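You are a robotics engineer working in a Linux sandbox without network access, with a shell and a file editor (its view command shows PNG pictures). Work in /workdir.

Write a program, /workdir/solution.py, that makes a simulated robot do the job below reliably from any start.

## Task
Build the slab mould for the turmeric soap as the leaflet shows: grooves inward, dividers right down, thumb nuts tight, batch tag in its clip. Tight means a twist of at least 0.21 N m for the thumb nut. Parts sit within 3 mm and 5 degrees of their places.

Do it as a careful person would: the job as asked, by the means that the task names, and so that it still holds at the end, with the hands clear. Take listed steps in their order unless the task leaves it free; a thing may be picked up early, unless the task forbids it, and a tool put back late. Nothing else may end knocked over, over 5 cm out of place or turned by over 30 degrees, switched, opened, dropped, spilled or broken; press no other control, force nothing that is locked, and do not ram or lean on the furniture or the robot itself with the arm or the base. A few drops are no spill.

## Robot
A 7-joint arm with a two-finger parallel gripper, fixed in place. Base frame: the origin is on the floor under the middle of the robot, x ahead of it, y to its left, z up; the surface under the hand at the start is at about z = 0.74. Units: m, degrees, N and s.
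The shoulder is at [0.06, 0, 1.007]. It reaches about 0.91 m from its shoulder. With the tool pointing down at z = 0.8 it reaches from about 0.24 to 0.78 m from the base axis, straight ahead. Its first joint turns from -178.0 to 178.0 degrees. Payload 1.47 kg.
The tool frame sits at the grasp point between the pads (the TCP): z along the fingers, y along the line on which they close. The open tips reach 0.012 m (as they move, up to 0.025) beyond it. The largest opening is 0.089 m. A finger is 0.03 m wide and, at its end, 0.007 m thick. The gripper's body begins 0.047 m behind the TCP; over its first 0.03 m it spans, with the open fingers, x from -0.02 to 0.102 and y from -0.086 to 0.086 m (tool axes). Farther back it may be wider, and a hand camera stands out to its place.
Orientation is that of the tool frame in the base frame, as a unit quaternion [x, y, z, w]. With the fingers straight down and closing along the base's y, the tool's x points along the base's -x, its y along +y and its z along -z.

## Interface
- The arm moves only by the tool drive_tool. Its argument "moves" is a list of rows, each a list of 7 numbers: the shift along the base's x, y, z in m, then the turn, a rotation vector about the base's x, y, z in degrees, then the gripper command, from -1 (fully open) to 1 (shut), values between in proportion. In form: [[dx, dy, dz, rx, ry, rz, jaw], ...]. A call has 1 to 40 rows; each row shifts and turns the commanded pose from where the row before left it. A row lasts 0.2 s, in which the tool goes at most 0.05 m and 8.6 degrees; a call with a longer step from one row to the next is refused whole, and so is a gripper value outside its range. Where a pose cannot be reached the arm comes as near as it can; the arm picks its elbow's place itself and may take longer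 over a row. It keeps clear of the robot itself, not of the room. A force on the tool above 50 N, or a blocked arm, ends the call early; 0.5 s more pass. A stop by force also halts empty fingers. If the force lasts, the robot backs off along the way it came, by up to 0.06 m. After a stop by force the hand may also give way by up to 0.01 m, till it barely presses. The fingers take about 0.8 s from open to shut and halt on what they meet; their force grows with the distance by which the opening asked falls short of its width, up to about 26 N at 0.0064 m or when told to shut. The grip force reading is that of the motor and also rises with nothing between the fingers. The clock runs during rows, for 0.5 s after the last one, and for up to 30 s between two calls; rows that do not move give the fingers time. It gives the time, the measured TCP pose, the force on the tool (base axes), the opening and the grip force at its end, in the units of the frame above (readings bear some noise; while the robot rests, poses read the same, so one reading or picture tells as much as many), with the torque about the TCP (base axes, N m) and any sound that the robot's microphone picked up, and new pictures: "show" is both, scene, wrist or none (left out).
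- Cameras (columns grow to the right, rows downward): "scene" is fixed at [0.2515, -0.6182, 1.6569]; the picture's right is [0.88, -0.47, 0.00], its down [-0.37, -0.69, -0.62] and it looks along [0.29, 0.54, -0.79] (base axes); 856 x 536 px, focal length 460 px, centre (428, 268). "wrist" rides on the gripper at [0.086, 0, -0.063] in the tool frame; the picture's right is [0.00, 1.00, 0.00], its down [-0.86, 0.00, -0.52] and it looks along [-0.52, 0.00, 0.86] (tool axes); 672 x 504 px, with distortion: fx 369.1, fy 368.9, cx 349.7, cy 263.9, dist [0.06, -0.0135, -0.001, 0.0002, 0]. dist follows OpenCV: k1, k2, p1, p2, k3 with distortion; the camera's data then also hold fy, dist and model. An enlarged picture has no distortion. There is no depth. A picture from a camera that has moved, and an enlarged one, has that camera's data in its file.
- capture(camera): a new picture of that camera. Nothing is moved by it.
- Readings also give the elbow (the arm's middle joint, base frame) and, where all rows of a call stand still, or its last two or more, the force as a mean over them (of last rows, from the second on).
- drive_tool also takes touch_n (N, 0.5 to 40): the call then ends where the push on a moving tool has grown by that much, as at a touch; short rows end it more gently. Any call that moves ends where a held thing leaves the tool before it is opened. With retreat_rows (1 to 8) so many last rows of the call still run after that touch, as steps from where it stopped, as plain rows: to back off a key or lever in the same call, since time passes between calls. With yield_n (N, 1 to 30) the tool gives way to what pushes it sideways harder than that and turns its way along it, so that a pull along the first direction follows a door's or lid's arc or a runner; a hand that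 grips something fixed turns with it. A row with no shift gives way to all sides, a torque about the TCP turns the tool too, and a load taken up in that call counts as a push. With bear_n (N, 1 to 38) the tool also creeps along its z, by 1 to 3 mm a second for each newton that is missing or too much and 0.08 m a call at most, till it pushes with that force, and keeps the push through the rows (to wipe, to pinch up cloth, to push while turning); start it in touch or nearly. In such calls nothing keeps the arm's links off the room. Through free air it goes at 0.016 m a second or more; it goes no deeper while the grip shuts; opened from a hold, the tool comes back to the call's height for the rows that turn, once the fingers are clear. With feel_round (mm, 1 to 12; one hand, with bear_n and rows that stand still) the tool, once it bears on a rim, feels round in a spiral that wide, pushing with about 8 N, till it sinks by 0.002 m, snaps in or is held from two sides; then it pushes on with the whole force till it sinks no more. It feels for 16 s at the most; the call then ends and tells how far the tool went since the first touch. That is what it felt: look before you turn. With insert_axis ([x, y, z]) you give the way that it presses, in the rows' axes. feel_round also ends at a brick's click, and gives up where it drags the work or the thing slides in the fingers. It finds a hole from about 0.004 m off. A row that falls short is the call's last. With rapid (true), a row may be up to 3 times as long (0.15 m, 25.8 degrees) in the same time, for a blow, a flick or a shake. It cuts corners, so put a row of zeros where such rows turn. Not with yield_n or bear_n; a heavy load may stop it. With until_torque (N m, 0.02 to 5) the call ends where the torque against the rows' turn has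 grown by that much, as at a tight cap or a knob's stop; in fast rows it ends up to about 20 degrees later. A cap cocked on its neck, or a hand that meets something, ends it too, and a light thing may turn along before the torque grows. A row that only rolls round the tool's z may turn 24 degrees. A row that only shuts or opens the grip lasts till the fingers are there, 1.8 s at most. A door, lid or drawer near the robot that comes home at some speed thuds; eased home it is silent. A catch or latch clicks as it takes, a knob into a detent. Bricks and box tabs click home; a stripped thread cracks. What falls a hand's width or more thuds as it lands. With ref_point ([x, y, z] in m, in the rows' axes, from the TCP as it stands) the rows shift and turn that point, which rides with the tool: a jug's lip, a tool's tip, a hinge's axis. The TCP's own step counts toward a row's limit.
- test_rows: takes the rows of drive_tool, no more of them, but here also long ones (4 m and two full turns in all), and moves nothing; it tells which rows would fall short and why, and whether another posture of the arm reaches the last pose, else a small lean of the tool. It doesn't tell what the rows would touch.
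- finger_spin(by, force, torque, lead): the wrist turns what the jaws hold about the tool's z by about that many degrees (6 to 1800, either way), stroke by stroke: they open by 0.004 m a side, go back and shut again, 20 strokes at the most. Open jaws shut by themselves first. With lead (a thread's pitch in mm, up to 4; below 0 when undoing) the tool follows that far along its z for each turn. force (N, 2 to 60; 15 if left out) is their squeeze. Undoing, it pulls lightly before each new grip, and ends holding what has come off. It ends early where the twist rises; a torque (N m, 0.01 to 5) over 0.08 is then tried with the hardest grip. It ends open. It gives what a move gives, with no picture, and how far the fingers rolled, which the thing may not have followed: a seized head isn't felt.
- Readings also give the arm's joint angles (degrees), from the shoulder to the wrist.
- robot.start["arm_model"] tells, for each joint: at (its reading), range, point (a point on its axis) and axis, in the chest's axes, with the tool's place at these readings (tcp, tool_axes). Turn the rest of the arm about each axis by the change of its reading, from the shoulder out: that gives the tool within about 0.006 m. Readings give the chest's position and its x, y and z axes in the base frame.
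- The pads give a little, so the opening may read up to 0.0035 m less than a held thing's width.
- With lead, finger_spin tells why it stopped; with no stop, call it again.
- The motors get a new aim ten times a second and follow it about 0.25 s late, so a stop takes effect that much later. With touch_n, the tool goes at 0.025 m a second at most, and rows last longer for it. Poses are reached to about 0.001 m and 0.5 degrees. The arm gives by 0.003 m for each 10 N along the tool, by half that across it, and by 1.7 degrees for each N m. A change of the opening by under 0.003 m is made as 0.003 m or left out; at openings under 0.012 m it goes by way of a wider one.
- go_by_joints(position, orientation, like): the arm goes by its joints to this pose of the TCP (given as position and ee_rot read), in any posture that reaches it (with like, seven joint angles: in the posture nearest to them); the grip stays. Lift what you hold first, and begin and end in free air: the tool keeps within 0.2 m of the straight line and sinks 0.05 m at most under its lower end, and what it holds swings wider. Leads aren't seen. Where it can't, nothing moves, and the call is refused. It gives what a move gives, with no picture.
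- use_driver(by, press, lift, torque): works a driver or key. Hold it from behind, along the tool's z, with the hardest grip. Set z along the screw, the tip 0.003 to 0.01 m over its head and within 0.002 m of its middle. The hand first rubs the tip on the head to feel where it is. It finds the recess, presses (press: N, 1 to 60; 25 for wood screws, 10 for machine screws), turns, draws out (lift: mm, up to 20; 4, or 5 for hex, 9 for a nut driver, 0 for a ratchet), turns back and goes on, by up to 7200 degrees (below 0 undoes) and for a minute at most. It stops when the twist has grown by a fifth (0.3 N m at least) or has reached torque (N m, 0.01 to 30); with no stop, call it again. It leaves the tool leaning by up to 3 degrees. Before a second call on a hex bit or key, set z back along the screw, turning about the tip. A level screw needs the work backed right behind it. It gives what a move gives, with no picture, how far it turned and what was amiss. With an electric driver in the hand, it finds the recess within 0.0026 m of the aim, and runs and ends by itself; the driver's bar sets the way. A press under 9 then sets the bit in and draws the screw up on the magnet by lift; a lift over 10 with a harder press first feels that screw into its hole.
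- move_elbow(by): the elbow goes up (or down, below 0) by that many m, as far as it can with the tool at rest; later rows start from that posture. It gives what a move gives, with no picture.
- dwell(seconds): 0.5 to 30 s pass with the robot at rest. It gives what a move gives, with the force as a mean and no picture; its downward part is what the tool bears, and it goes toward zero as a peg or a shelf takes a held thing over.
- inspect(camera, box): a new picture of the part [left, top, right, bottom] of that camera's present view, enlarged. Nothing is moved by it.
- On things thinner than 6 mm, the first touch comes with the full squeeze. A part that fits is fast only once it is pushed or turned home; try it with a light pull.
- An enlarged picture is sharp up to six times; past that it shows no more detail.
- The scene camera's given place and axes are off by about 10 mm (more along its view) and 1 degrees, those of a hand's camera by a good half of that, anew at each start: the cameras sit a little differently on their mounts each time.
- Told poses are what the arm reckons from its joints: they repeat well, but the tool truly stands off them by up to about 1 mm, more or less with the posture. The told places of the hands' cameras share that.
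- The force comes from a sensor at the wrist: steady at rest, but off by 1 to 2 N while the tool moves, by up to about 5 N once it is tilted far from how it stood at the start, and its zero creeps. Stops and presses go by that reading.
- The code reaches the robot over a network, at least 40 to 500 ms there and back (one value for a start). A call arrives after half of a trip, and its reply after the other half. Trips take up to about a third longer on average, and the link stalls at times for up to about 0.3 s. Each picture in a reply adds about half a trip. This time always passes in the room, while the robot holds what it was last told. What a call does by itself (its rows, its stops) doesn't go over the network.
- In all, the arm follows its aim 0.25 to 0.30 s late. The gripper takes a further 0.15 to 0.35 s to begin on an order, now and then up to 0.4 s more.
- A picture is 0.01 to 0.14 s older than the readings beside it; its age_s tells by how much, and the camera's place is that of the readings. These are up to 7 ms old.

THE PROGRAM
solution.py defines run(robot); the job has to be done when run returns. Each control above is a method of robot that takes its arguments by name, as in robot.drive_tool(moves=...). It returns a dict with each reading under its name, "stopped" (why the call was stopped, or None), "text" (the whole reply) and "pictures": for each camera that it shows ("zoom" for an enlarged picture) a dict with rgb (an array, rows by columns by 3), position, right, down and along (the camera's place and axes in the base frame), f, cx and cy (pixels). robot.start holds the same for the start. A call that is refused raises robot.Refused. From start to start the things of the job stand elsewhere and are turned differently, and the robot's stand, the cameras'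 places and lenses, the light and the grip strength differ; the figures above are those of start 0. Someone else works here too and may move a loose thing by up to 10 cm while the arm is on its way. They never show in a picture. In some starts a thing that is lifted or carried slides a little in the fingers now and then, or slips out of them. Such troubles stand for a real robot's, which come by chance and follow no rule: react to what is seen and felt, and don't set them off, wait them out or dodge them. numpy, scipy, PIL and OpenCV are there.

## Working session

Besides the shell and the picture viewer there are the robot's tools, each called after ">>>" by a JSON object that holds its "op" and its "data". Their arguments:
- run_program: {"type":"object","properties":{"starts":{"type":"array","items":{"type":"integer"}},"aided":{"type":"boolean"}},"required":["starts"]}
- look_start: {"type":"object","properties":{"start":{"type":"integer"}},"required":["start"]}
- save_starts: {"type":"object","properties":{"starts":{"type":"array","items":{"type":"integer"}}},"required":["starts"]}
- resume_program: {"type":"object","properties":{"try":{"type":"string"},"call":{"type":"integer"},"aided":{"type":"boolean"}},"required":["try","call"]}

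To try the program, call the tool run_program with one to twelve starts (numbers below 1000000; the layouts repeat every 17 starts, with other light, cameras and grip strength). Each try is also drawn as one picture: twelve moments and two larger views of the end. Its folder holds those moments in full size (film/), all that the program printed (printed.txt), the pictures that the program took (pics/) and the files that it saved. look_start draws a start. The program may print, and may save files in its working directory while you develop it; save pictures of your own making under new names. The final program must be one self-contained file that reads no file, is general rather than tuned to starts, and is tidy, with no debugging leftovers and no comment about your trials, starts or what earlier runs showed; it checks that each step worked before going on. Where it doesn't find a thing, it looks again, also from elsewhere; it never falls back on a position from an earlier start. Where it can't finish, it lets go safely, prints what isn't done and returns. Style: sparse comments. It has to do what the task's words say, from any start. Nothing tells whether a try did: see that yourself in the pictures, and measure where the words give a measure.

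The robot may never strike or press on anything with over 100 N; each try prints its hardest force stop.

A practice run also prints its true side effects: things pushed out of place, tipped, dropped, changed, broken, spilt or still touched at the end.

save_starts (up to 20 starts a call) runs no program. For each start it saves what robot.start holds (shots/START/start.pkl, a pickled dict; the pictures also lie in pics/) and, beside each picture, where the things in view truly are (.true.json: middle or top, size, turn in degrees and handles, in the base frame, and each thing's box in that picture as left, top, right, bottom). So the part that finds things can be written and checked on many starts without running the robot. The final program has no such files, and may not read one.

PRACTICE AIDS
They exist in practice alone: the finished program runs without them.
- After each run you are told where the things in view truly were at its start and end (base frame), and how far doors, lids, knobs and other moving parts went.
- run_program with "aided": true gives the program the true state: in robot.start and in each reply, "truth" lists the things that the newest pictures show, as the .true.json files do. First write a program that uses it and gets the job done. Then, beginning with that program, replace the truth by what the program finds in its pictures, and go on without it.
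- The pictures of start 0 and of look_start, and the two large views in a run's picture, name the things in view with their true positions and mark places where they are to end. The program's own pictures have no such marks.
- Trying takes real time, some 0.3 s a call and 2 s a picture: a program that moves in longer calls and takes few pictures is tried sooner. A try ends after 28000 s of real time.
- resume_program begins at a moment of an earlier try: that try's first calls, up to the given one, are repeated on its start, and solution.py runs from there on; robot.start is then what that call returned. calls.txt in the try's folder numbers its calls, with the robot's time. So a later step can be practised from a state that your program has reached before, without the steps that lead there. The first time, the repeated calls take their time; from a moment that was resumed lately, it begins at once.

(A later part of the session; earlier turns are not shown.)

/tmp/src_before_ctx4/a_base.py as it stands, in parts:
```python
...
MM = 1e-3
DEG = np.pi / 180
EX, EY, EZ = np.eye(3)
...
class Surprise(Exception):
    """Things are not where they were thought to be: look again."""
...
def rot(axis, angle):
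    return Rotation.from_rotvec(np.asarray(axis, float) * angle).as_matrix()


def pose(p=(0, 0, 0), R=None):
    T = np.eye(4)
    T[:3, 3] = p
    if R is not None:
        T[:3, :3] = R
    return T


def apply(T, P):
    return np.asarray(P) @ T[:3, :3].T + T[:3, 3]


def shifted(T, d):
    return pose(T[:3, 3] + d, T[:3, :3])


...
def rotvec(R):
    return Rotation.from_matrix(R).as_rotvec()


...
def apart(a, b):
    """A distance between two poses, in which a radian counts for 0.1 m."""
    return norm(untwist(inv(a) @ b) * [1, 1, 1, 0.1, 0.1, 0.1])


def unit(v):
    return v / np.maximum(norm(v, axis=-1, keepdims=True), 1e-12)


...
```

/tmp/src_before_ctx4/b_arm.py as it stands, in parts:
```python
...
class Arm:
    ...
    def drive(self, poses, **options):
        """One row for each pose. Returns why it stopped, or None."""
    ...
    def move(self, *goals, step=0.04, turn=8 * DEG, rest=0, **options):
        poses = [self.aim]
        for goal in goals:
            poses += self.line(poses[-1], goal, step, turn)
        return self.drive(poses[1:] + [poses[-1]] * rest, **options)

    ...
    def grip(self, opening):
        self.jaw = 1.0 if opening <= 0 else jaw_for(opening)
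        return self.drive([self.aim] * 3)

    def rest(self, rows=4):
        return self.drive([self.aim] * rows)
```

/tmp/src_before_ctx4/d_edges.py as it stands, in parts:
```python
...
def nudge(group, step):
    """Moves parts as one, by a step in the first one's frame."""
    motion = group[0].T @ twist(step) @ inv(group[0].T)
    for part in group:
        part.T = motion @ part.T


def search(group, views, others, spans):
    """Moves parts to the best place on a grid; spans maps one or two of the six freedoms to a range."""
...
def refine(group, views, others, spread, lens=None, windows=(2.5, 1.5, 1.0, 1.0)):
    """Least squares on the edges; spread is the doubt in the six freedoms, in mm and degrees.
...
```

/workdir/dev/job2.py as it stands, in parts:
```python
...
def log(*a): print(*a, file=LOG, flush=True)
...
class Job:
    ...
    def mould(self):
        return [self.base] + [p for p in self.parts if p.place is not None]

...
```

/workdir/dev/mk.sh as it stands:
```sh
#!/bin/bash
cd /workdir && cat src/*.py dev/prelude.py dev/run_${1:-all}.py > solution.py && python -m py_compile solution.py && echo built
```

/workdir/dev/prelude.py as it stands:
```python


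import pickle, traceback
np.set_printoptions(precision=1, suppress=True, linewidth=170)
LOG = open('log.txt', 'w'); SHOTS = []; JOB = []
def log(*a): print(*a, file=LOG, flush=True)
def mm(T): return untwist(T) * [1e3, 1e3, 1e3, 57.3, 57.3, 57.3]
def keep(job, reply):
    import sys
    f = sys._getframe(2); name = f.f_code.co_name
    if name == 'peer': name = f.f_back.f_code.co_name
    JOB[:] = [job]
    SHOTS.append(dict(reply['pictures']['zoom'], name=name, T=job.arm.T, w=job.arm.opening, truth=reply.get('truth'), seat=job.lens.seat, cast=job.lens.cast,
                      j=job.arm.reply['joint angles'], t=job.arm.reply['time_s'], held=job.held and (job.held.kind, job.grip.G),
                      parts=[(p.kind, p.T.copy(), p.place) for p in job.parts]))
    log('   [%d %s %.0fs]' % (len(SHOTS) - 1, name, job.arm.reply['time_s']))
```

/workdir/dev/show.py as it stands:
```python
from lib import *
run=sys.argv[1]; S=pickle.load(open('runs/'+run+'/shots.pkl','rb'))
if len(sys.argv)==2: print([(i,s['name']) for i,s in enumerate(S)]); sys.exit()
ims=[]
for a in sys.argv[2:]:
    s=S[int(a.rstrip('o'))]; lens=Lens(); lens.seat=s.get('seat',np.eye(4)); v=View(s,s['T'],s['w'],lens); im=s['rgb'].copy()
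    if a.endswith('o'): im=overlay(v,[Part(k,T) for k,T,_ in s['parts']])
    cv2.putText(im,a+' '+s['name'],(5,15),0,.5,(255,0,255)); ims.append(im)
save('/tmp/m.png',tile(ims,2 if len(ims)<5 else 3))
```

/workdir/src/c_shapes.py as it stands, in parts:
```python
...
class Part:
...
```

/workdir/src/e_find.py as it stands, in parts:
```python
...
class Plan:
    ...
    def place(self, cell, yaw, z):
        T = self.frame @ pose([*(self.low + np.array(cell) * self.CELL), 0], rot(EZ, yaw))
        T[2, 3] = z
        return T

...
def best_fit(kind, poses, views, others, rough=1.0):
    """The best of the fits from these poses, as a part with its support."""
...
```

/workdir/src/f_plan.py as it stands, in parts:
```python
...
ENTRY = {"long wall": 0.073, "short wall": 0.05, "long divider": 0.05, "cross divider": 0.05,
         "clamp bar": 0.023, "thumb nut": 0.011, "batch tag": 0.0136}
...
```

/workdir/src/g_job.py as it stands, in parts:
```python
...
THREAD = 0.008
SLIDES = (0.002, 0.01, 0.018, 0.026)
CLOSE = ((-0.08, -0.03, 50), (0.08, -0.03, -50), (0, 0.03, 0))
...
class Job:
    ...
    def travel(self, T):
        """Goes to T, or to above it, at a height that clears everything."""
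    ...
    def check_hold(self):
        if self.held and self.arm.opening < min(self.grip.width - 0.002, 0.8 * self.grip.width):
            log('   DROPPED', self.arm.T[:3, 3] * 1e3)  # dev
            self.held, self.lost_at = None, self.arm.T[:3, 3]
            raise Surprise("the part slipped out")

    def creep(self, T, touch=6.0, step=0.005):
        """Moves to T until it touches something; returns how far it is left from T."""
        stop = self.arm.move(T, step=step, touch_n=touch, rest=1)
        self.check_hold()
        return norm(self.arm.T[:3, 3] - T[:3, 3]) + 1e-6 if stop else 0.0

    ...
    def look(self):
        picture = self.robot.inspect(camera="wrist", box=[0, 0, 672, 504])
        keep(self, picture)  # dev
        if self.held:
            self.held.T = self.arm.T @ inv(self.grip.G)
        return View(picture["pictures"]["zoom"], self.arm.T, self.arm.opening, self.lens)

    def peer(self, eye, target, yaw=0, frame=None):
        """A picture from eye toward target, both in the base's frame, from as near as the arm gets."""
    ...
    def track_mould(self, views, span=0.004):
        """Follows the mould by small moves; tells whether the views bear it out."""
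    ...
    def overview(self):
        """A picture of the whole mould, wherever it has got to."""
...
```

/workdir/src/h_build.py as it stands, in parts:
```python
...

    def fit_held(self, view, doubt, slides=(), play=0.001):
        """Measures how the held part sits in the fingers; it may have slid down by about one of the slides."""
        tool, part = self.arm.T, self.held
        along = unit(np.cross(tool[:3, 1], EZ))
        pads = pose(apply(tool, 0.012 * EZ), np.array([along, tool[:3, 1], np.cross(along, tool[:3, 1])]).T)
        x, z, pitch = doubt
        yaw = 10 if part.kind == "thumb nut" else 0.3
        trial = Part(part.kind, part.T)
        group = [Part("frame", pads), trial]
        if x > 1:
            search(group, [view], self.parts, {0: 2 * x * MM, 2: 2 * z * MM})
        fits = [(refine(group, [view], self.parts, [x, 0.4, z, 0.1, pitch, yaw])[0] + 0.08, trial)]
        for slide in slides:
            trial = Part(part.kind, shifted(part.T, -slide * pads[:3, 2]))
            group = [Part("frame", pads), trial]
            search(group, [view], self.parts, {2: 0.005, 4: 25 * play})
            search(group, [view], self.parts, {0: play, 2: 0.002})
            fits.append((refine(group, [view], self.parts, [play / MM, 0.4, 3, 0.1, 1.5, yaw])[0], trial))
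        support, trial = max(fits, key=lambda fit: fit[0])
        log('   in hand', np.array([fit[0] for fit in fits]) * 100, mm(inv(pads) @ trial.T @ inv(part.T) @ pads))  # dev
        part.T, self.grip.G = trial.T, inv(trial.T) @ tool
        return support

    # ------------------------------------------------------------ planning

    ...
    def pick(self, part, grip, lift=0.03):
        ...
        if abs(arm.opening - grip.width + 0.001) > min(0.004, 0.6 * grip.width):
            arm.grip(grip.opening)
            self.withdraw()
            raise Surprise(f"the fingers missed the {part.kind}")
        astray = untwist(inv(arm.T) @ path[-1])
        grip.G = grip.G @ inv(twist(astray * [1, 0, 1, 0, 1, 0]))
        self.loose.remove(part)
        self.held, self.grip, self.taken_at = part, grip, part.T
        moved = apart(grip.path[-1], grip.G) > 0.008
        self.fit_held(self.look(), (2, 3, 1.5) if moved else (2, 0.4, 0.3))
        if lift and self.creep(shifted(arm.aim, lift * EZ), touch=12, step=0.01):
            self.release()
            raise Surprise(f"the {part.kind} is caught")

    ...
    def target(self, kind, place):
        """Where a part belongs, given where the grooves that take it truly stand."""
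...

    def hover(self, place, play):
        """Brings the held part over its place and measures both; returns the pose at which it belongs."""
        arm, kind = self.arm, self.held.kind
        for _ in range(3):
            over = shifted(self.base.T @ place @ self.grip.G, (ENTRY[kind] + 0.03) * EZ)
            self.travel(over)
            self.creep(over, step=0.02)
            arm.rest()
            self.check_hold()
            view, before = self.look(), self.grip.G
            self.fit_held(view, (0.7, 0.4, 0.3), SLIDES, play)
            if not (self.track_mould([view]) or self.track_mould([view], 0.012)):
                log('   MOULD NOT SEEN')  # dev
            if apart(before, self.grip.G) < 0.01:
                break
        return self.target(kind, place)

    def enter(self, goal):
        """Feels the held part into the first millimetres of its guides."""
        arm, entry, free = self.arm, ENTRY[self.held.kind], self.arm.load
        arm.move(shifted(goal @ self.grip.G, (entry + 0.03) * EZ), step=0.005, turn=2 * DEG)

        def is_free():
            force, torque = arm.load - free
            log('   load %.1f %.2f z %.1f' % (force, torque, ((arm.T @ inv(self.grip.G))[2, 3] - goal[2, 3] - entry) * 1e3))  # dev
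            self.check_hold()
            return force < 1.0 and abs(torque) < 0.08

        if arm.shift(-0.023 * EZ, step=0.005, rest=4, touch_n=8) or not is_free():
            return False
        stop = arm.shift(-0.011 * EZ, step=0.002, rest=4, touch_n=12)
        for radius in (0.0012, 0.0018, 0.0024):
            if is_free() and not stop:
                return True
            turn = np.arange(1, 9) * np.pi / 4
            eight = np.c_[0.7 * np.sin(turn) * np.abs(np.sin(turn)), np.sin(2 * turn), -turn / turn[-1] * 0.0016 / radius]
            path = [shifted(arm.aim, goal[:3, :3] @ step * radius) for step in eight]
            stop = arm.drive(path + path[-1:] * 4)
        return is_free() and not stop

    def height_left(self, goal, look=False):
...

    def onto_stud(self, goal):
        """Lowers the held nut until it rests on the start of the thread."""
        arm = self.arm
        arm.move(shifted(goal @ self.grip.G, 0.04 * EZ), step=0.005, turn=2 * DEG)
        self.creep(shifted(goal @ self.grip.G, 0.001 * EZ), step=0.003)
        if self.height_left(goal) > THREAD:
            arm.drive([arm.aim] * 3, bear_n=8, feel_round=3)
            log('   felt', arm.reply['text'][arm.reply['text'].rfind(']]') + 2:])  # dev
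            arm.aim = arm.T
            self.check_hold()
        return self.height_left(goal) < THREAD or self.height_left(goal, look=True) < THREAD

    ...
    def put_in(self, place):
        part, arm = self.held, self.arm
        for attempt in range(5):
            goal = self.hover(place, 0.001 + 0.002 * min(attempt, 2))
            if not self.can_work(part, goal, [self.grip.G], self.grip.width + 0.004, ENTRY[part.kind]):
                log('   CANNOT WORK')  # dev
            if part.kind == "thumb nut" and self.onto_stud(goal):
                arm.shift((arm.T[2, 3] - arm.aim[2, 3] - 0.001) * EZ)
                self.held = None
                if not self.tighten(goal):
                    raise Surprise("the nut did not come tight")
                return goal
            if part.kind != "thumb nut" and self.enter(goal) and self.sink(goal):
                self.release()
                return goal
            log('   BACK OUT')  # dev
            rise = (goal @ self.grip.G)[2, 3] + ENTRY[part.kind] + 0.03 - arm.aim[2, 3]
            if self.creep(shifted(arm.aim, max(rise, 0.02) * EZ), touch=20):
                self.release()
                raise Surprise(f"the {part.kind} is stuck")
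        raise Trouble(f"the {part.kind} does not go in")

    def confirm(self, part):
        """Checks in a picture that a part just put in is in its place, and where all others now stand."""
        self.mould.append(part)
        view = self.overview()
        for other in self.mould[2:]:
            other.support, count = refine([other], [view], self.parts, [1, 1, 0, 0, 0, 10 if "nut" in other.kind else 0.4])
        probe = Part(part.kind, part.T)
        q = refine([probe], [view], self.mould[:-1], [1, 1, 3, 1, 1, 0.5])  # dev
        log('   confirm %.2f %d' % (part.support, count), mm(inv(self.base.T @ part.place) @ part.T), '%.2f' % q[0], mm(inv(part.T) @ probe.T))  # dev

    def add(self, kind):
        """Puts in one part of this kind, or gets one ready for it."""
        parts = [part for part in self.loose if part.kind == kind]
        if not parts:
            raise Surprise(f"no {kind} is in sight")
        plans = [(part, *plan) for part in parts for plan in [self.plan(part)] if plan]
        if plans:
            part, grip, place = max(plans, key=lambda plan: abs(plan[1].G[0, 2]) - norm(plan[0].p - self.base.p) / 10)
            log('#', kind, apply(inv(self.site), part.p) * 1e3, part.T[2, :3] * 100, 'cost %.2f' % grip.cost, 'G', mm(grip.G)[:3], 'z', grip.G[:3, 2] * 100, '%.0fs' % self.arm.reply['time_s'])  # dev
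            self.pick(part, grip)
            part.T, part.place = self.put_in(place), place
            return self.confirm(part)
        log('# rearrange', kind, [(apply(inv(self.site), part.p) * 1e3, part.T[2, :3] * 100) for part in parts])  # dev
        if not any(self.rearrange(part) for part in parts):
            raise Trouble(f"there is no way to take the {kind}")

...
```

```bash
cd /workdir && sed -n '/^survey/,$p' runs/014_start8/log.txt | grep -v -E "^   \[|stop:|gripped" | cut -c1-130 | head -150; python dev/show.py 014_start1 24o 30o 31o 39o
```

```text
survey cb91 cb86 cd92 cd92 cd92 cd89 ld90 ld88 lw90 lw88 sw93 sw92 bt85 tn93 tn92 tn92 tn91 9
# long wall [-431.4  -48.8   12. ] [ -0.3  -0.8 100. ] cost 0.00 G [-0.  -0.  13.8] z [   0.    0. -100.] 93s
   locate 0.94 211 [ 0.7  0.2 -0.  -0.   0.   0. ]
   in hand [94.5] [ 0.3 -0.2  0.1  0.  -0.2  0.1]
   in hand [96.  90.4 15.6 14.8 14.1] [ 0.2  0.1  0.1  0.  -0.2  0. ]
   mould 1.00 34 [ 0.1  0.5  0.   0.  -0.   0. ]
   load 0.1 -0.02 z 7.9
   load 5.6 -0.04 z 0.1
   load 7.7 0.02 z 0.1
   load 10.3 0.03 z 0.1
   load 10.8 0.07 z 0.1
   BACK OUT
   in hand [37.8 55.9 90.4 90.4 20.3] [  0.8   0.2 -12.8   0.    4.6   0.2]
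   mould 1.00 35 [ 0.4  0.1 -0.   0.  -0.  -0. ]
   in hand [99.7 91.7 49.5 26.8 25.8] [ 0.3 -0.1 -0.  -0.   0.   0.1]
   mould 1.00 40 [-0.7  0.  -0.   0.  -0.   0. ]
   load -0.2 -0.05 z 8.2
   load 3.4 -0.34 z -0.9
   load 0.6 -0.00 z -6.7
   left -1.0
   mould 0.92 602 [-1.3 -0.3 -0.6 -0.   0.   0.1]
   confirm 0.96 480 [ 0.1 -0.   0.   0.   0.  -0. ] 0.98 [-0.  -0.1 -0.2 -0.1 -0.1  0. ]
# long wall [-524.6  -18.2    4.5] [  0.2   1.1 100. ] cost 3.38 G [ 0.   0.  21.8] z [   0.   -0. -100.] 182s
   locate 0.92 247 [-0.3 -0.3 -0.2 -0.  -0.  -0.1]
   in hand [89.4] [ 0.6 -0.2 -0.8  0.  -0.1 -0.2]
   in hand [49.1 86.8 85.1 60.8 21.4] [-0.7  0.2 -6.1  0.  -0.5  0.2]
   mould 0.95 274 [ 0.7  0.8 -0.3  0.  -0.   0.1]
   load -0.1 0.04 z 6.0
   load 0.0 0.01 z -4.2
   left 0.2
   mould 0.88 1013 [-0.5 -0.5 -0.   0.   0.  -0. ]
   confirm 0.92 416 [-0.4 -0.1  0.  -0.  -0.   0.2] 0.93 [ 0.1 -0.1 -0.3  0.1  0.1 -0. ]
# short wall [445.9  46.1  11.9] [  0.3   0.3 100. ] cost 0.52 G [-1.4  0.  16. ] z [ 17.4  -0.  -98.5] 229s
   locate 0.89 113 [-1.2 -0.3  0.1 -0.   0.  -0. ]
   in hand [72.2] [ 1.5  0.1 -0.6 -0.   0.1 -0.1]
   in hand [78.6 88.4 40.7 17.5 10.4] [-0.7 -0.2  1.9  0.  -0.   0.1]
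   mould 0.91 336 [ 0.5  0.   0.   0.  -0.   0. ]
   load 0.0 0.02 z 7.0
   load 1.0 -0.03 z -3.5
   left 30.0
   left 29.7
   in hand [27.2 14.6 21.2 22.8 23.1] [-0.1  0.3  0.  -0.  -0.  -0.1]
   left 30.5
   left 29.5
   in hand [35.1 33.4 24.1 23.5 21.4] [-0.2  0.3 -0.  -0.  -0.  -0.1]
   left 30.1
   left 29.5
   in hand [34.9 27.5 13.9 21.7 21.1] [-0.   0.1 -0.  -0.   0.  -0.1]
   left 30.1
   BACK OUT
   in hand [32.6 41.5 20.8 22.7 21.6] [ 0.5 -0.2 -1.  -0.   5.6 -0.4]
   mould 0.87 327 [ 1.7  0.3  0.5 -0.  -0.   0. ]
   in hand [49.7 37.6 29.1 18.1 22.2] [-0.1 -0.1  0.1  0.   0.  -0.1]
   mould 0.85 328 [-0.2 -0.2 -0.1 -0.  -0.  -0.1]
   load 0.2 0.01 z 6.9
   load 1.5 -0.05 z -3.2
   load 1.6 0.02 z -4.8
   load 0.2 0.02 z -7.6
   left 20.7
   left 17.1
   in hand [50.  50.8 25.7  8.8 10.4] [ 1.9 -0.   0.1  0.  -0.3  0. ]
   left 17.3
   left 17.7
   in hand [59.5 50.7 51.4 29.7 12.1] [-0.1 -0.3 -0.   0.   0.  -0. ]
   left 17.9
   left -3.5
   mould 0.81 1151 [-1.2 -0.3 -0.1 -0.   0.   0.2]
   confirm 0.95 189 [ 0.4 -0.3  0.  -0.  -0.   0.4] 0.98 [ 0.  -0.1 -0.9  0.7  0.  -0. ]
# short wall [399.7  46.5  12.1] [  0.5   0.  100. ] cost 0.38 G [-15.   -0.   13.8] z [   0.    0. -100.] 333s
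   locate 0.88 111 [-0.1 -0.   0.3  0.  -0.   0. ]
   in hand [82.3] [-0.4 -0.2  0.   0.   0.1 -0.3]
   in hand [98.6 89.2 44.9 28.8 34.4] [-0.1 -0.   0.2 -0.   0.1  0.4]
   mould 0.93 354 [ 0.  -0.2 -0.7  0.   0.  -0.1]
   load 0.1 0.02 z 8.8
   load -0.1 0.03 z -1.9
   left 31.7
   left 31.3
   in hand [24.8 19.3 18.6 19.1 30.1] [ -1.8   0.2 -29.3   0.    1.4  -0.1]
   left 4.0
   left 1.7
   in hand [38.7 26.3 18.2 12.2 12.1] [-0.1 -0.1  0.2 -0.   0.  -0.1]
   left 4.2
   left 1.7
   in hand [28.4 24.7 18.6 11.7 11. ] [ 0.2  0.   0.1  0.  -0.  -0. ]
   left 4.2
   BACK OUT
   in hand [30.3 29.8 30.2 21.9 17.6] [ 0.3  0.1  0.2  0.   0.  -0.1]
   mould 0.91 428 [ 0.2  0.2 -0.2  0.   0.  -0.1]
   load -0.0 -0.02 z 7.3
   load 0.1 -0.00 z -3.2
   left 2.7
   left 2.5
   in hand [27.4 25.  12.6 12.4 10.5] [-0.5 -0.  -0.1 -0.  -0.  -0. ]
   left 2.8
   left 2.4
   in hand [37.  30.4 11.4 11.2 11. ] [-0.1  0.2  0.1  0.   0.  -0.1]
   left 2.7
   left 2.5
   in hand [28.3 27.9 12.  11.3 11. ] [-0. -0. -0. -0.  0. -0.]
   left 2.5
   BACK OUT
   in hand [31.9 31.3 23.8 25.5 16.5] [-0.5 -0.  -0.  -0.   0.  -0. ]
   mould 0.91 420 [-0.2 -0.1  0.3 -0.   0.  -0. ]
   load 0.1 0.06 z 6.2
   load 0.2 0.02 z -4.3
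   left 2.0
   left 2.0
   in hand [28.  28.5 13.2 11.   9.6] [-0.  -0.   3.3 -0.   1.1  0. ]
   left 6.7
   left 5.1
   in hand [35.3 31.9 15.2 13.5 13.4] [ 0.1 -0.   0.  -0.   0.   0. ]
   left 6.8
   left 5.1
   in hand [33.  24.7 21.4 12.3  9.2] [-0.1 -0.1  0.1 -0.  -0.   0.1]
   left 6.9
   BACK OUT
   in hand [30.2 29.  27.7 14.4 19.1] [-0.7 -0.1 -0.  -0.  -0.   0.1]
   mould 0.90 380 [-0.  -0.5 -0.3  0.   0.   0.1]
   load -0.0 -0.01 z 7.3
   load -0.2 -0.01 z -3.5
   left -7.7
   mould 0.91 1294 [ 0.2 -0.1  0.6 -0.   0.   0.3]
   confirm 0.96 189 [-0.3  0.2  0.  -0.   0.   0.1] 0.97 [-0.  -0.   0.1 -0.2  0.2 -0.1]
# long divider [-299.4  -43.3   11.8] [  0.2   0.4 100. ] cost 0.00 G [ 0.   0.  13.8] z [   0.   -0. -100.] 492s
   locate 0.92 187 [-0.9  0.1  0.1 -0.   0.   0.1]
   in hand [81.3] [0.5 0.1 0.2 0.  0.3 0.2]
   in hand [78.2 71.5 73.3 47.8 43.3] [-0.2  0.2 -0.1 -0.  -0.   0.1]
   mould 0.92 742 [ 0.3  0.2 -0.3  0.   0.  -0.1]
   load 0.0 0.01 z 8.7
   load 0.1 0.05 z -2.1
   left 0.1
   mould 0.88 1476 [-0.1 -0.4  0.4  0.   0.   0. ]
   confirm 0.84 209 [-0.4 -0.2  0.  -0.  -0.  -0. ] 0.84 [ 0.   0.1  0.   0.3 -0.  -0. ]
# long divider [-337.4  -44.9   11.8] [  0.3   0.2 100. ] cost 0.00 G [ 0.   0.  13.8] z [   0.   -0. -100.] 536s
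   locate 0.95 188 [-0.7 -0.6 -0.3 -0.  -0.   0.1]
   in hand [87.9] [-0.   0.2  0.4  0.   0.1  0.1]
   in hand [83.5 77.5 44.3 48.4 45.5] [-0.  -0.1 -0.1  0.  -0.   0.1]
   mould 0.93 1040 [ 0.5  0.2 -0.9  0.  -0.  -0. ]
   load 0.1 0.04 z 8.2
   load -0.1 0.02 z -2.4
   left 0.3
   mould 0.83 1719 [-0.4 -0.1  0.8 -0.   0.   0. ]
   confirm 0.93 283 [ 0.3 -1.3 -0.  -0.  -0.  -0.1] 0.93 [ 0.  -0.   0.1 -0.2  0.  -0. ]
# cross divider [232.5  47.   13.4] [  0.5  -0.2 100. ] cost 0.00 G [ 0.   0.  13.8] z [   0.   -0. -100.] 580s
   locate 0.91 84 [-0.2 -0.8 -0.2 -0.  -0.  -0. ]
   in hand [103.9] [ 1.   0.  -0.1  0.  -0.   0.1]
   in hand [99.8 95.2 89.2 66.  65.3] [-0.   0.  -0.   0.  -0.1  0. ]
   mould 0.88 973 [ 0.6 -0.5 -0.6  0.  -0.1 -0. ]
   load -0.1 0.01 z 6.9
   load 3.4 0.14 z -2.8
```

View /tmp/m.png

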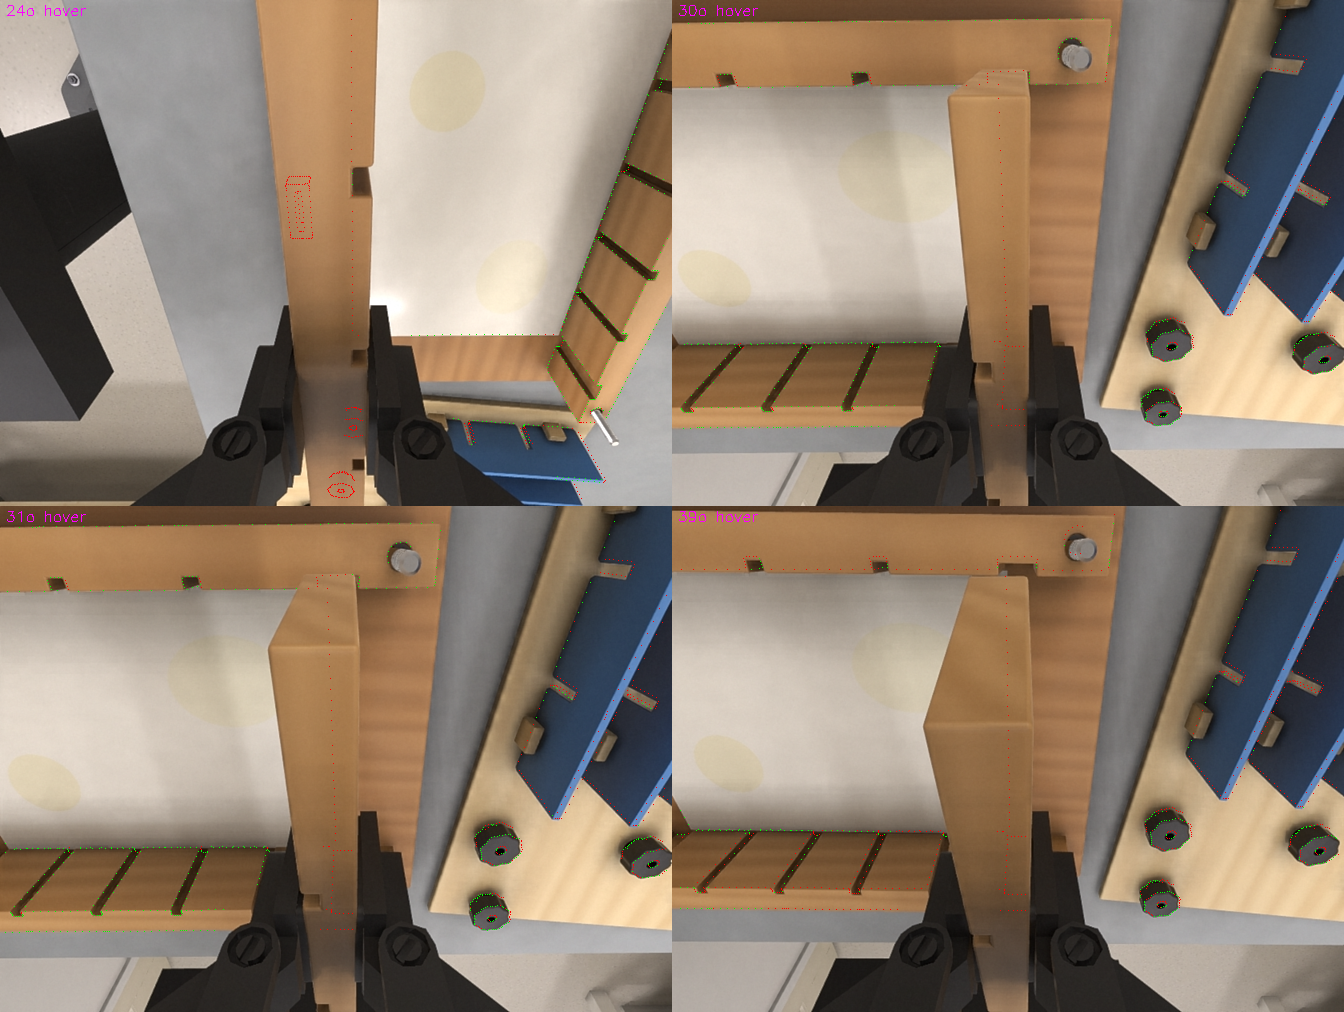

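```bash
cd /workdir && ls runs/014_start1; sed -n 60,75p runs/014_start1/calls.txt | cut -c1-260; grep -rho "changed by as much as was asked[^\"]*" runs/*/calls.txt runs/*/printed.txt runs/*/log.txt 2>/dev/null | sort | uniq -c | sort -rn | awk '{print substr($0,1,260)}' | head -5; grep -h -E "settled" runs/012_start{13,14,15}*/log.txt | head -20
```

```text
calls.txt
film
film.png
log.txt
pics
printed.txt
shots.pkl
solution.py
60 114.7 s drive_tool
61 117.2 s drive_tool
62 119.2 s drive_tool
63 119.3 s inspect
64 121.6 s drive_tool
65 126.0 s drive_tool
66 127.1 s drive_tool
67 128.6 s drive_tool
68 128.8 s inspect
69 130.0 s drive_tool
70 132.5 s drive_tool
71 135.2 s drive_tool
72 138.4 s drive_tool
73 141.5 s drive_tool
74 145.3 s drive_tool
75 146.3 s drive_tool
     48 changed by as much as was asked; the commanded pos
     39 changed by as much as was asked; the commanded pose now lies on the row's line, as far along as the tool got
     12 changed by as much as was asked; the commanded pogrep: runs/012_start13*/log.txt: No such file or directory
grep: runs/012_start14*/log.txt: No such file or directory
grep: runs/012_start15*/log.txt: No such file or directory
```

```bash
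cd /workdir && python - <<'E'
import glob,re,collections,numpy as np
st=collections.defaultdict(list); se=[]
for f in sorted(glob.glob('runs/012_*/log.txt')):
    for blk in open(f).read().split('\n# ')[1:]:
        kind=' '.join(blk.split()[:2]); n=blk.count('  entry')
        if n: st[kind].append(n)
        m=re.search(r'settled (\d) \[(.*?)\]',blk)
        if m: se.append([float(x) for x in m.group(2).split()])
for k,v in st.items(): print(k,collections.Counter(v))
print(np.std(se,0).round(2),np.mean(se,0).round(2))
he=[[float(x) for x in m.split()] for f in glob.glob('runs/012_*/log.txt') for m in re.findall(r'hover +\d+ e \[(.*?)\]',open(f).read())]
print(np.std(he,0).round(2),np.mean(he,0).round(2))
E
grep -c . runs/012_*/log.txt | head -3; grep -n "settle" dev/job2.py
```

```text
long wall Counter({1: 17, 2: 1, 3: 1, 4: 1})
short wall Counter({1: 22})
long divider Counter({1: 21, 2: 1})
cross divider Counter({1: 42, 2: 1})
clamp bar Counter({1: 22})
batch tag Counter({1: 11})
[0.35 0.37 0.5  0.15 0.14 0.2 ] [ 0.03  0.03  0.32  0.02 -0.01  0.  ]
[0.64 0.59 0.5  0.15 0.15 0.17] [ 0.12 -0.08  0.25  0.05 -0.03 -0.  ]
runs/012_start34/log.txt:226
runs/012_start35/log.txt:227
runs/012_start36/log.txt:226
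118:    def settle(self, T):
124:        log('  settled', n, mm(inv(T) @ arm.T))
194:        arm.move(shifted(T, (entry + .008) * EZ), step=.003, rest=3); self.settle(shifted(T, (entry + .008) * EZ))
```

```bash
cd /workdir && python - <<'E'
p='/workdir/src/h_build.py'; s=open(p).read()
old=s[s.index('    def fit_held(self'):s.index('    # ------------------------------------------------------------ planning')]
new='''    def fit_held(self, view, shifts, play=0.7):
        """The best fit of the held part after one of the shifts (slide in m, swing in degrees); play is its doubt along itself, in mm."""
        tool, part = self.arm.T, self.held
        along = unit(np.cross(tool[:3, 1], EZ))
        pads = pose(apply(tool, 0.01 * EZ), np.array([along, tool[:3, 1], np.cross(along, tool[:3, 1])]).T)
        yaw = 10 if part.kind == "thumb nut" else 0.2
        fits = []
        for shift in shifts:
            trial = Part(part.kind, part.T)
            group = [Part("frame", pads), trial]
            if shift:
                nudge(group, [0, 0, -shift[0], 0, shift[1] * DEG, 0])
                search(group, [view], self.parts, {2: 0.005, 4: 3 * DEG})
            if shift or play > 1:
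                search(group, [view], self.parts, {0: 2 * play * MM, 2: 0.002 if shift else 0.0005})
            trial.support, _ = refine(group, [view], self.parts, [play, 0.3, 3 if shift else 0.4, 0.1, 1.5 if shift else 0.3, yaw])
            fits.append((trial.support - (0.06 + 1.5 * abs(shift[0]) + 0.002 * abs(shift[1]) if shift else 0), trial))
        score, trial = max(fits, key=lambda fit: fit[0])
        log('   in hand', np.array([fit[0] for fit in fits[:5]]) * 100, '%.2f' % trial.support, mm(inv(pads) @ trial.T @ inv(part.T) @ pads))  # dev
        return trial

    def measure_hold(self, view, play=0.7):
        """Finds how the held part now sits in the fingers, in which it may have slid or swung."""
        part = self.held
        trial = self.fit_held(view, [None] + [(slide, 0) for slide in SLIDES], play)
        if trial.support < part.support - 0.12:
            trial = self.fit_held(view, [None, *product(SLIDES, (0, 5, -5, 10, -10, 16, -16, 23, -23))], max(play, 1.5))
        part.T, self.grip.G = trial.T, inv(trial.T) @ self.arm.T

'''
s=s.replace(old,new)
s=s.replace('''        moved = apart(grip.path[-1], grip.G) > 0.008
        self.fit_held(self.look(), (2, 3, 1.5) if moved else (2, 0.4, 0.3))
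''','''        upright = apart(grip.path[-1], grip.G) < 0.008
        trial = self.fit_held(self.look(), [None] if upright else [None, (0, 0), (0.006, 0), (-0.006, 0)], 2)
        part.support, grip.G = trial.support, inv(trial.T) @ arm.T
''')
old=s[s.index('    def hover(self'):s.index('    def onto_stud(self')]
new='''    def hover(self, place, play):
        """Brings the held part over its place and measures both; returns the pose at which it belongs."""
        arm, kind = self.arm, self.held.kind
        self.travel(shifted(self.base.T @ place @ self.grip.G, (ENTRY[kind] + 0.018) * EZ))
        for _ in range(3):
            before = self.grip.G
            self.creep(shifted(self.base.T @ place @ before, (ENTRY[kind] + 0.018) * EZ), step=0.02)
            arm.rest()
            self.check_hold()
            view = self.look()
            self.measure_hold(view, play)
            if not (self.track_mould([view]) or self.track_mould([view], 0.012)):
                log('   MOULD NOT SEEN')  # dev
            if apart(before, self.grip.G) < 0.006:
                break
            arm.shift(0.02 * EZ)
        return self.target(kind, place)

    def lower(self, goal, height, touch=8):
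        """Brings the held part to a height over its seat, reckoned from where the arm truly stands."""
        arm = self.arm
        arm.aim = arm.T
        stop = arm.move(shifted(goal @ self.grip.G, height * EZ), step=0.003, turn=DEG, rest=4, touch_n=touch)
        log('   lower', mm(inv(shifted(goal, height * EZ)) @ arm.T @ inv(self.grip.G)))  # dev
        self.check_hold()
        return not stop

    def enter(self, goal):
        """Feels the held part into the first millimetres of its guides."""
        arm, entry, free = self.arm, ENTRY[self.held.kind], self.arm.load
        if not all(self.lower(goal, entry + height) for height in (0.011, 0.005)):
            return False
        self.lower(goal, entry - 0.006)
        for radius in (0.0012, 0.002, 0.0028, None):
            force, torque = arm.load - free
            log('   load %.1f %.2f' % (force, torque))  # dev
            if force < 2.5 and abs(torque) < 0.1 and self.height_left(goal, look=True) < entry - 0.003:
                return True
            if radius is None:
                return False
            turn = np.arange(1, 13) * np.pi / 6
            eight = np.c_[np.sin(turn), np.sin(2 * turn), -turn / turn[-1] * 0.0012 / radius] * radius
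            arm.drive([shifted(arm.aim, goal[:3, :3] @ step) for step in eight])
            arm.shift(-0.002 * EZ * (force < 6), step=0.001, rest=4)
            self.check_hold()

    def height_left(self, goal, look=False):
        """How far the held part is above its seat; after a look, its higher end."""
        if look:
            self.measure_hold(self.look())
        ends = self.held.shape.half * [[-1, 0, 0], [1, 0, 0]] * look
        left = (apply(self.arm.T @ inv(self.grip.G), ends) - apply(goal, ends))[:, 2].max()
        log('   left %.1f' % (left * 1e3))  # dev
        return left

    def sink(self, goal):
        """Pushes the held part down to its seat, levelling and shaking it where it sticks."""
        arm, push = self.arm, 20 if self.held.kind == "batch tag" else 8
        for attempt in range(4):
            T = arm.T @ inv(self.grip.G)
            tilt = rotvec(goal[:3, :3] @ T[:3, :3].T) @ goal[:3, 1]
            if abs(tilt) > 0.7 * DEG:
                swing = pose(T[:3, 3], rot(goal[:3, 1], tilt)) @ pose(-T[:3, 3])
                arm.move(swing @ arm.aim, turn=DEG)
            self.creep(shifted(arm.aim, ((goal @ self.grip.G)[2, 3] - 0.012 - arm.aim[2, 3]) * EZ), touch=push)
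            if self.height_left(goal) < 0.0015 or self.height_left(goal, look=True) < 0.002:
                return True
            shakes = np.array([(0, 1), (0, -1), (0, 0), (1, 0), (-1, 0), (0, 0)]) * 0.0006 * (attempt + 2)
            arm.drive([shifted(arm.aim, goal[:3, :2] @ shake) for shake in np.repeat(shakes, 2, axis=0)])
        return self.height_left(goal) < min(0.02, ENTRY[self.held.kind] / 2)

'''
s=s.replace(old,new)
s=s.replace('''        arm.move(shifted(goal @ self.grip.G, 0.04 * EZ), step=0.005, turn=2 * DEG)
        self.creep(shifted(goal @ self.grip.G, 0.001 * EZ), step=0.003)
''','''        if not all(self.lower(goal, ENTRY["thumb nut"] + height) for height in (0.011, 0.004)):
            return False
        self.lower(goal, 0.0, touch=6)
''')
s=s.replace("self.hover(place, 0.001 + 0.002 * min(attempt, 2))","self.hover(place, 0.7 + min(attempt, 2))")
old=s[s.index('    def confirm(self'):s.index('    def add(self')]
new='''    def misfit(self, part, views):
        """The part as the views show it, or None if they show it in its place."""
        others = [other for other in self.parts if other is not part]
        trial = Part(part.kind, part.T)
        trial.support, count = refine([trial], views, others, [1, 1, 2, 0.5, 0.5, 10 if "nut" in part.kind else 0.5])
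        log('   check %.2f %d' % (trial.support, count), mm(inv(self.base.T @ part.place) @ trial.T))  # dev
        if trial.support < 0.75:
            trial = best_fit(part.kind, [shifted(part.T, z * EZ) for z in (0, 0.008, 0.018, 0.03)], views, others, 0.6)
            log('   recheck %.2f' % trial.support, mm(inv(self.base.T @ part.place) @ trial.T))  # dev
        marks = part.shape.half * [[-1, 0, 1], [1, 0, 1]] * [part.kind != "thumb nut", 1, 1]
        off = norm(apply(trial.T, marks) - apply(self.base.T @ part.place, marks), axis=1).max()
        return None if trial.support > 0.55 and off < 0.0028 else trial

    def confirm(self, part):
        """Checks in two pictures that a part just put in is in its place, and measures where all others now stand."""
        self.mould.append(part)
        side = 1 if part.place[0, 3] >= 0 else -1
        views = [self.overview(), self.peer((0.02 * side + part.place[0, 3] - 0.14 * side, -0.13, 0.21), part.place[:3, 3] * [1, 0.5, 1], -35 * side)]
        self.track_mould(views)
        for other in self.mould[2:-1]:
            refine([other], views, self.parts, [1, 1, 0, 0, 0, 10 if "nut" in other.kind else 0.4])
        astray = self.misfit(part, views)
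        if astray is None:
            refine([part], views, self.parts, [1, 1, 0, 0, 0, 10 if "nut" in part.kind else 0.4])
            return
        log('   NOT IN PLACE')  # dev
        self.mould.remove(part)
        if astray.support < 0.62:
            self.lost_at = part.p
            raise Surprise(f"the {part.kind} is not in its place")
        self.loose.append(astray)

'''
s=s.replace(old,new)
open(p,'w').write(s)
p='/workdir/src/g_job.py'; s=open(p).read()
s=s.replace("SLIDES = (0.002, 0.01, 0.018, 0.026)","SLIDES = (0.0, 0.008, 0.016, 0.024)")
open(p,'w').write(s)
E
dev/mk.sh
```

```text
built
```

>>> {"op": "run_program", "data": {"starts": [1,8], "aided": true}}

```text
start 1: the program ran to its end; ended at 1221 s after 461 calls; force stops 0; side effects: slab nut2 is still touched; picture: runs/015_start1/film.png
truly, at the start (base frame, m): mould base middle [0.511, 0.102, 0.786], turned -90.0 degrees; short mould wall middle [0.544, -0.294, 0.773], turned -7.0 degrees; long divider middle [0.489, 0.463, 0.773], turned 6.0 degrees; clamp bar middle [0.497, 0.381, 0.754], turned -84.0 degrees; long mould wall middle [0.479, 0.557, 0.773], turned -174.0 degrees; long mould wall middle [0.484, 0.507, 0.773], turned -174.0 degrees; long divider middle [0.492, 0.425, 0.773], turned 6.0 degrees; clamp bar middle [0.502, 0.334, 0.754], turned -84.0 degrees; short mould wall middle [0.538, -0.34, 0.773], turned -7.0 degrees; cross divider middle [0.565, -0.128, 0.773], turned -7.0 degrees; cross divider middle [0.56, -0.169, 0.773], turned -7.0 degrees; cross divider middle [0.554, -0.21, 0.773], turned -7.0 degrees; batch tag middle [0.374, -0.319, 0.789], turned -7.0 degrees; cross divider middle [0.549, -0.251, 0.773], turned -7.0 degrees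; thumb nut middle [0.431, -0.112, 0.756], turned -97.0 degrees; thumb nut middle [0.363, -0.118, 0.756], turned -59.0 degrees
truly, at the end (base frame, m): mould base middle [0.511, 0.102, 0.786], turned -90.0 degrees; short mould wall middle [0.51, -0.012, 0.785], turned 0.0 degrees; long divider middle [0.537, 0.103, 0.785], turned 90.0 degrees; clamp bar middle [0.51, -0.032, 0.816], turned -90.0 degrees; long mould wall middle [0.422, 0.103, 0.785], turned -90.0 degrees; long mould wall middle [0.599, 0.103, 0.785], turned 90.0 degrees; long divider middle [0.483, 0.103, 0.785], turned 90.0 degrees; clamp bar middle [0.511, 0.237, 0.816], turned -90.0 degrees; short mould wall middle [0.511, 0.217, 0.785], turned 180.0 degrees; cross divider middle [0.51, 0.037, 0.785], turned 0.0 degrees; cross divider middle [0.51, 0.081, 0.785], turned 0.0 degrees; cross divider middle [0.51, 0.124, 0.785], turned 0.0 degrees; batch tag middle [0.374, -0.319, 0.789], turned -7.0 degrees; cross divider middle [0.511, 0.169, 0.785], turned 0.0 degrees; thumb nut middle [0.598, -0.032, 0.83], turned -68.0 degrees; thumb nut middle [0.588, 0.216, 0.865], turned 171.0 degrees

start 8: the program ran to its end; ended at 871 s after 463 calls; force stops 0; side effects: none; picture: runs/015_start8/film.png
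truly, at the start (base frame, m): mould base middle [0.616, 0.006, 0.786], turned -92.0 degrees; short mould wall middle [0.645, -0.395, 0.773], turned -3.0 degrees; long divider middle [0.585, 0.344, 0.773], turned 0.0 degrees; clamp bar middle [0.585, 0.262, 0.754], turned -90.0 degrees; long mould wall middle [0.585, 0.438, 0.773], turned 180.0 degrees; long mould wall middle [0.62, 0.53, 0.765], turned -19.0 degrees; long divider middle [0.585, 0.306, 0.773], turned 0.0 degrees; clamp bar middle [0.585, 0.214, 0.754], turned -90.0 degrees; short mould wall middle [0.643, -0.441, 0.773], turned -3.0 degrees; cross divider middle [0.653, -0.229, 0.773], turned -3.0 degrees; cross divider middle [0.651, -0.27, 0.773], turned -3.0 degrees; cross divider middle [0.649, -0.311, 0.773], turned -3.0 degrees; batch tag middle [0.478, -0.433, 0.789], turned -3.0 degrees; cross divider middle [0.647, -0.351, 0.773], turned -3.0 degrees; thumb nut middle [0.518, -0.222, 0.756], turned -93.0 degrees; thumb nut middle [0.47, -0.272, 0.756], turned -93.0 degrees
truly, at the end (base frame, m): mould base middle [0.617, 0.006, 0.786], turned -93.0 degrees; short mould wall middle [0.623, 0.12, 0.785], turned 177.0 degrees; long divider middle [0.585, 0.343, 0.773], turned 0.0 degrees; clamp bar middle [0.585, 0.261, 0.754], turned -90.0 degrees; long mould wall middle [0.705, 0.001, 0.785], turned 87.0 degrees; long mould wall middle [0.528, 0.011, 0.785], turned -93.0 degrees; long divider middle [0.585, 0.305, 0.773], turned 0.0 degrees; clamp bar middle [0.585, 0.213, 0.754], turned -90.0 degrees; short mould wall middle [0.612, -0.108, 0.785], turned -3.0 degrees; cross divider middle [0.653, -0.228, 0.773], turned -3.0 degrees; cross divider middle [0.651, -0.269, 0.773],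 turned -3.0 degrees; cross divider middle [0.649, -0.31, 0.773], turned -3.0 degrees; batch tag middle [0.478, -0.433, 0.789], turned -3.0 degrees; cross divider middle [0.647, -0.351, 0.773], turned -3.0 degrees; thumb nut middle [0.518, -0.222, 0.756], turned -93.0 degrees; thumb nut middle [0.47, -0.272, 0.756], turned -93.0 degrees
```

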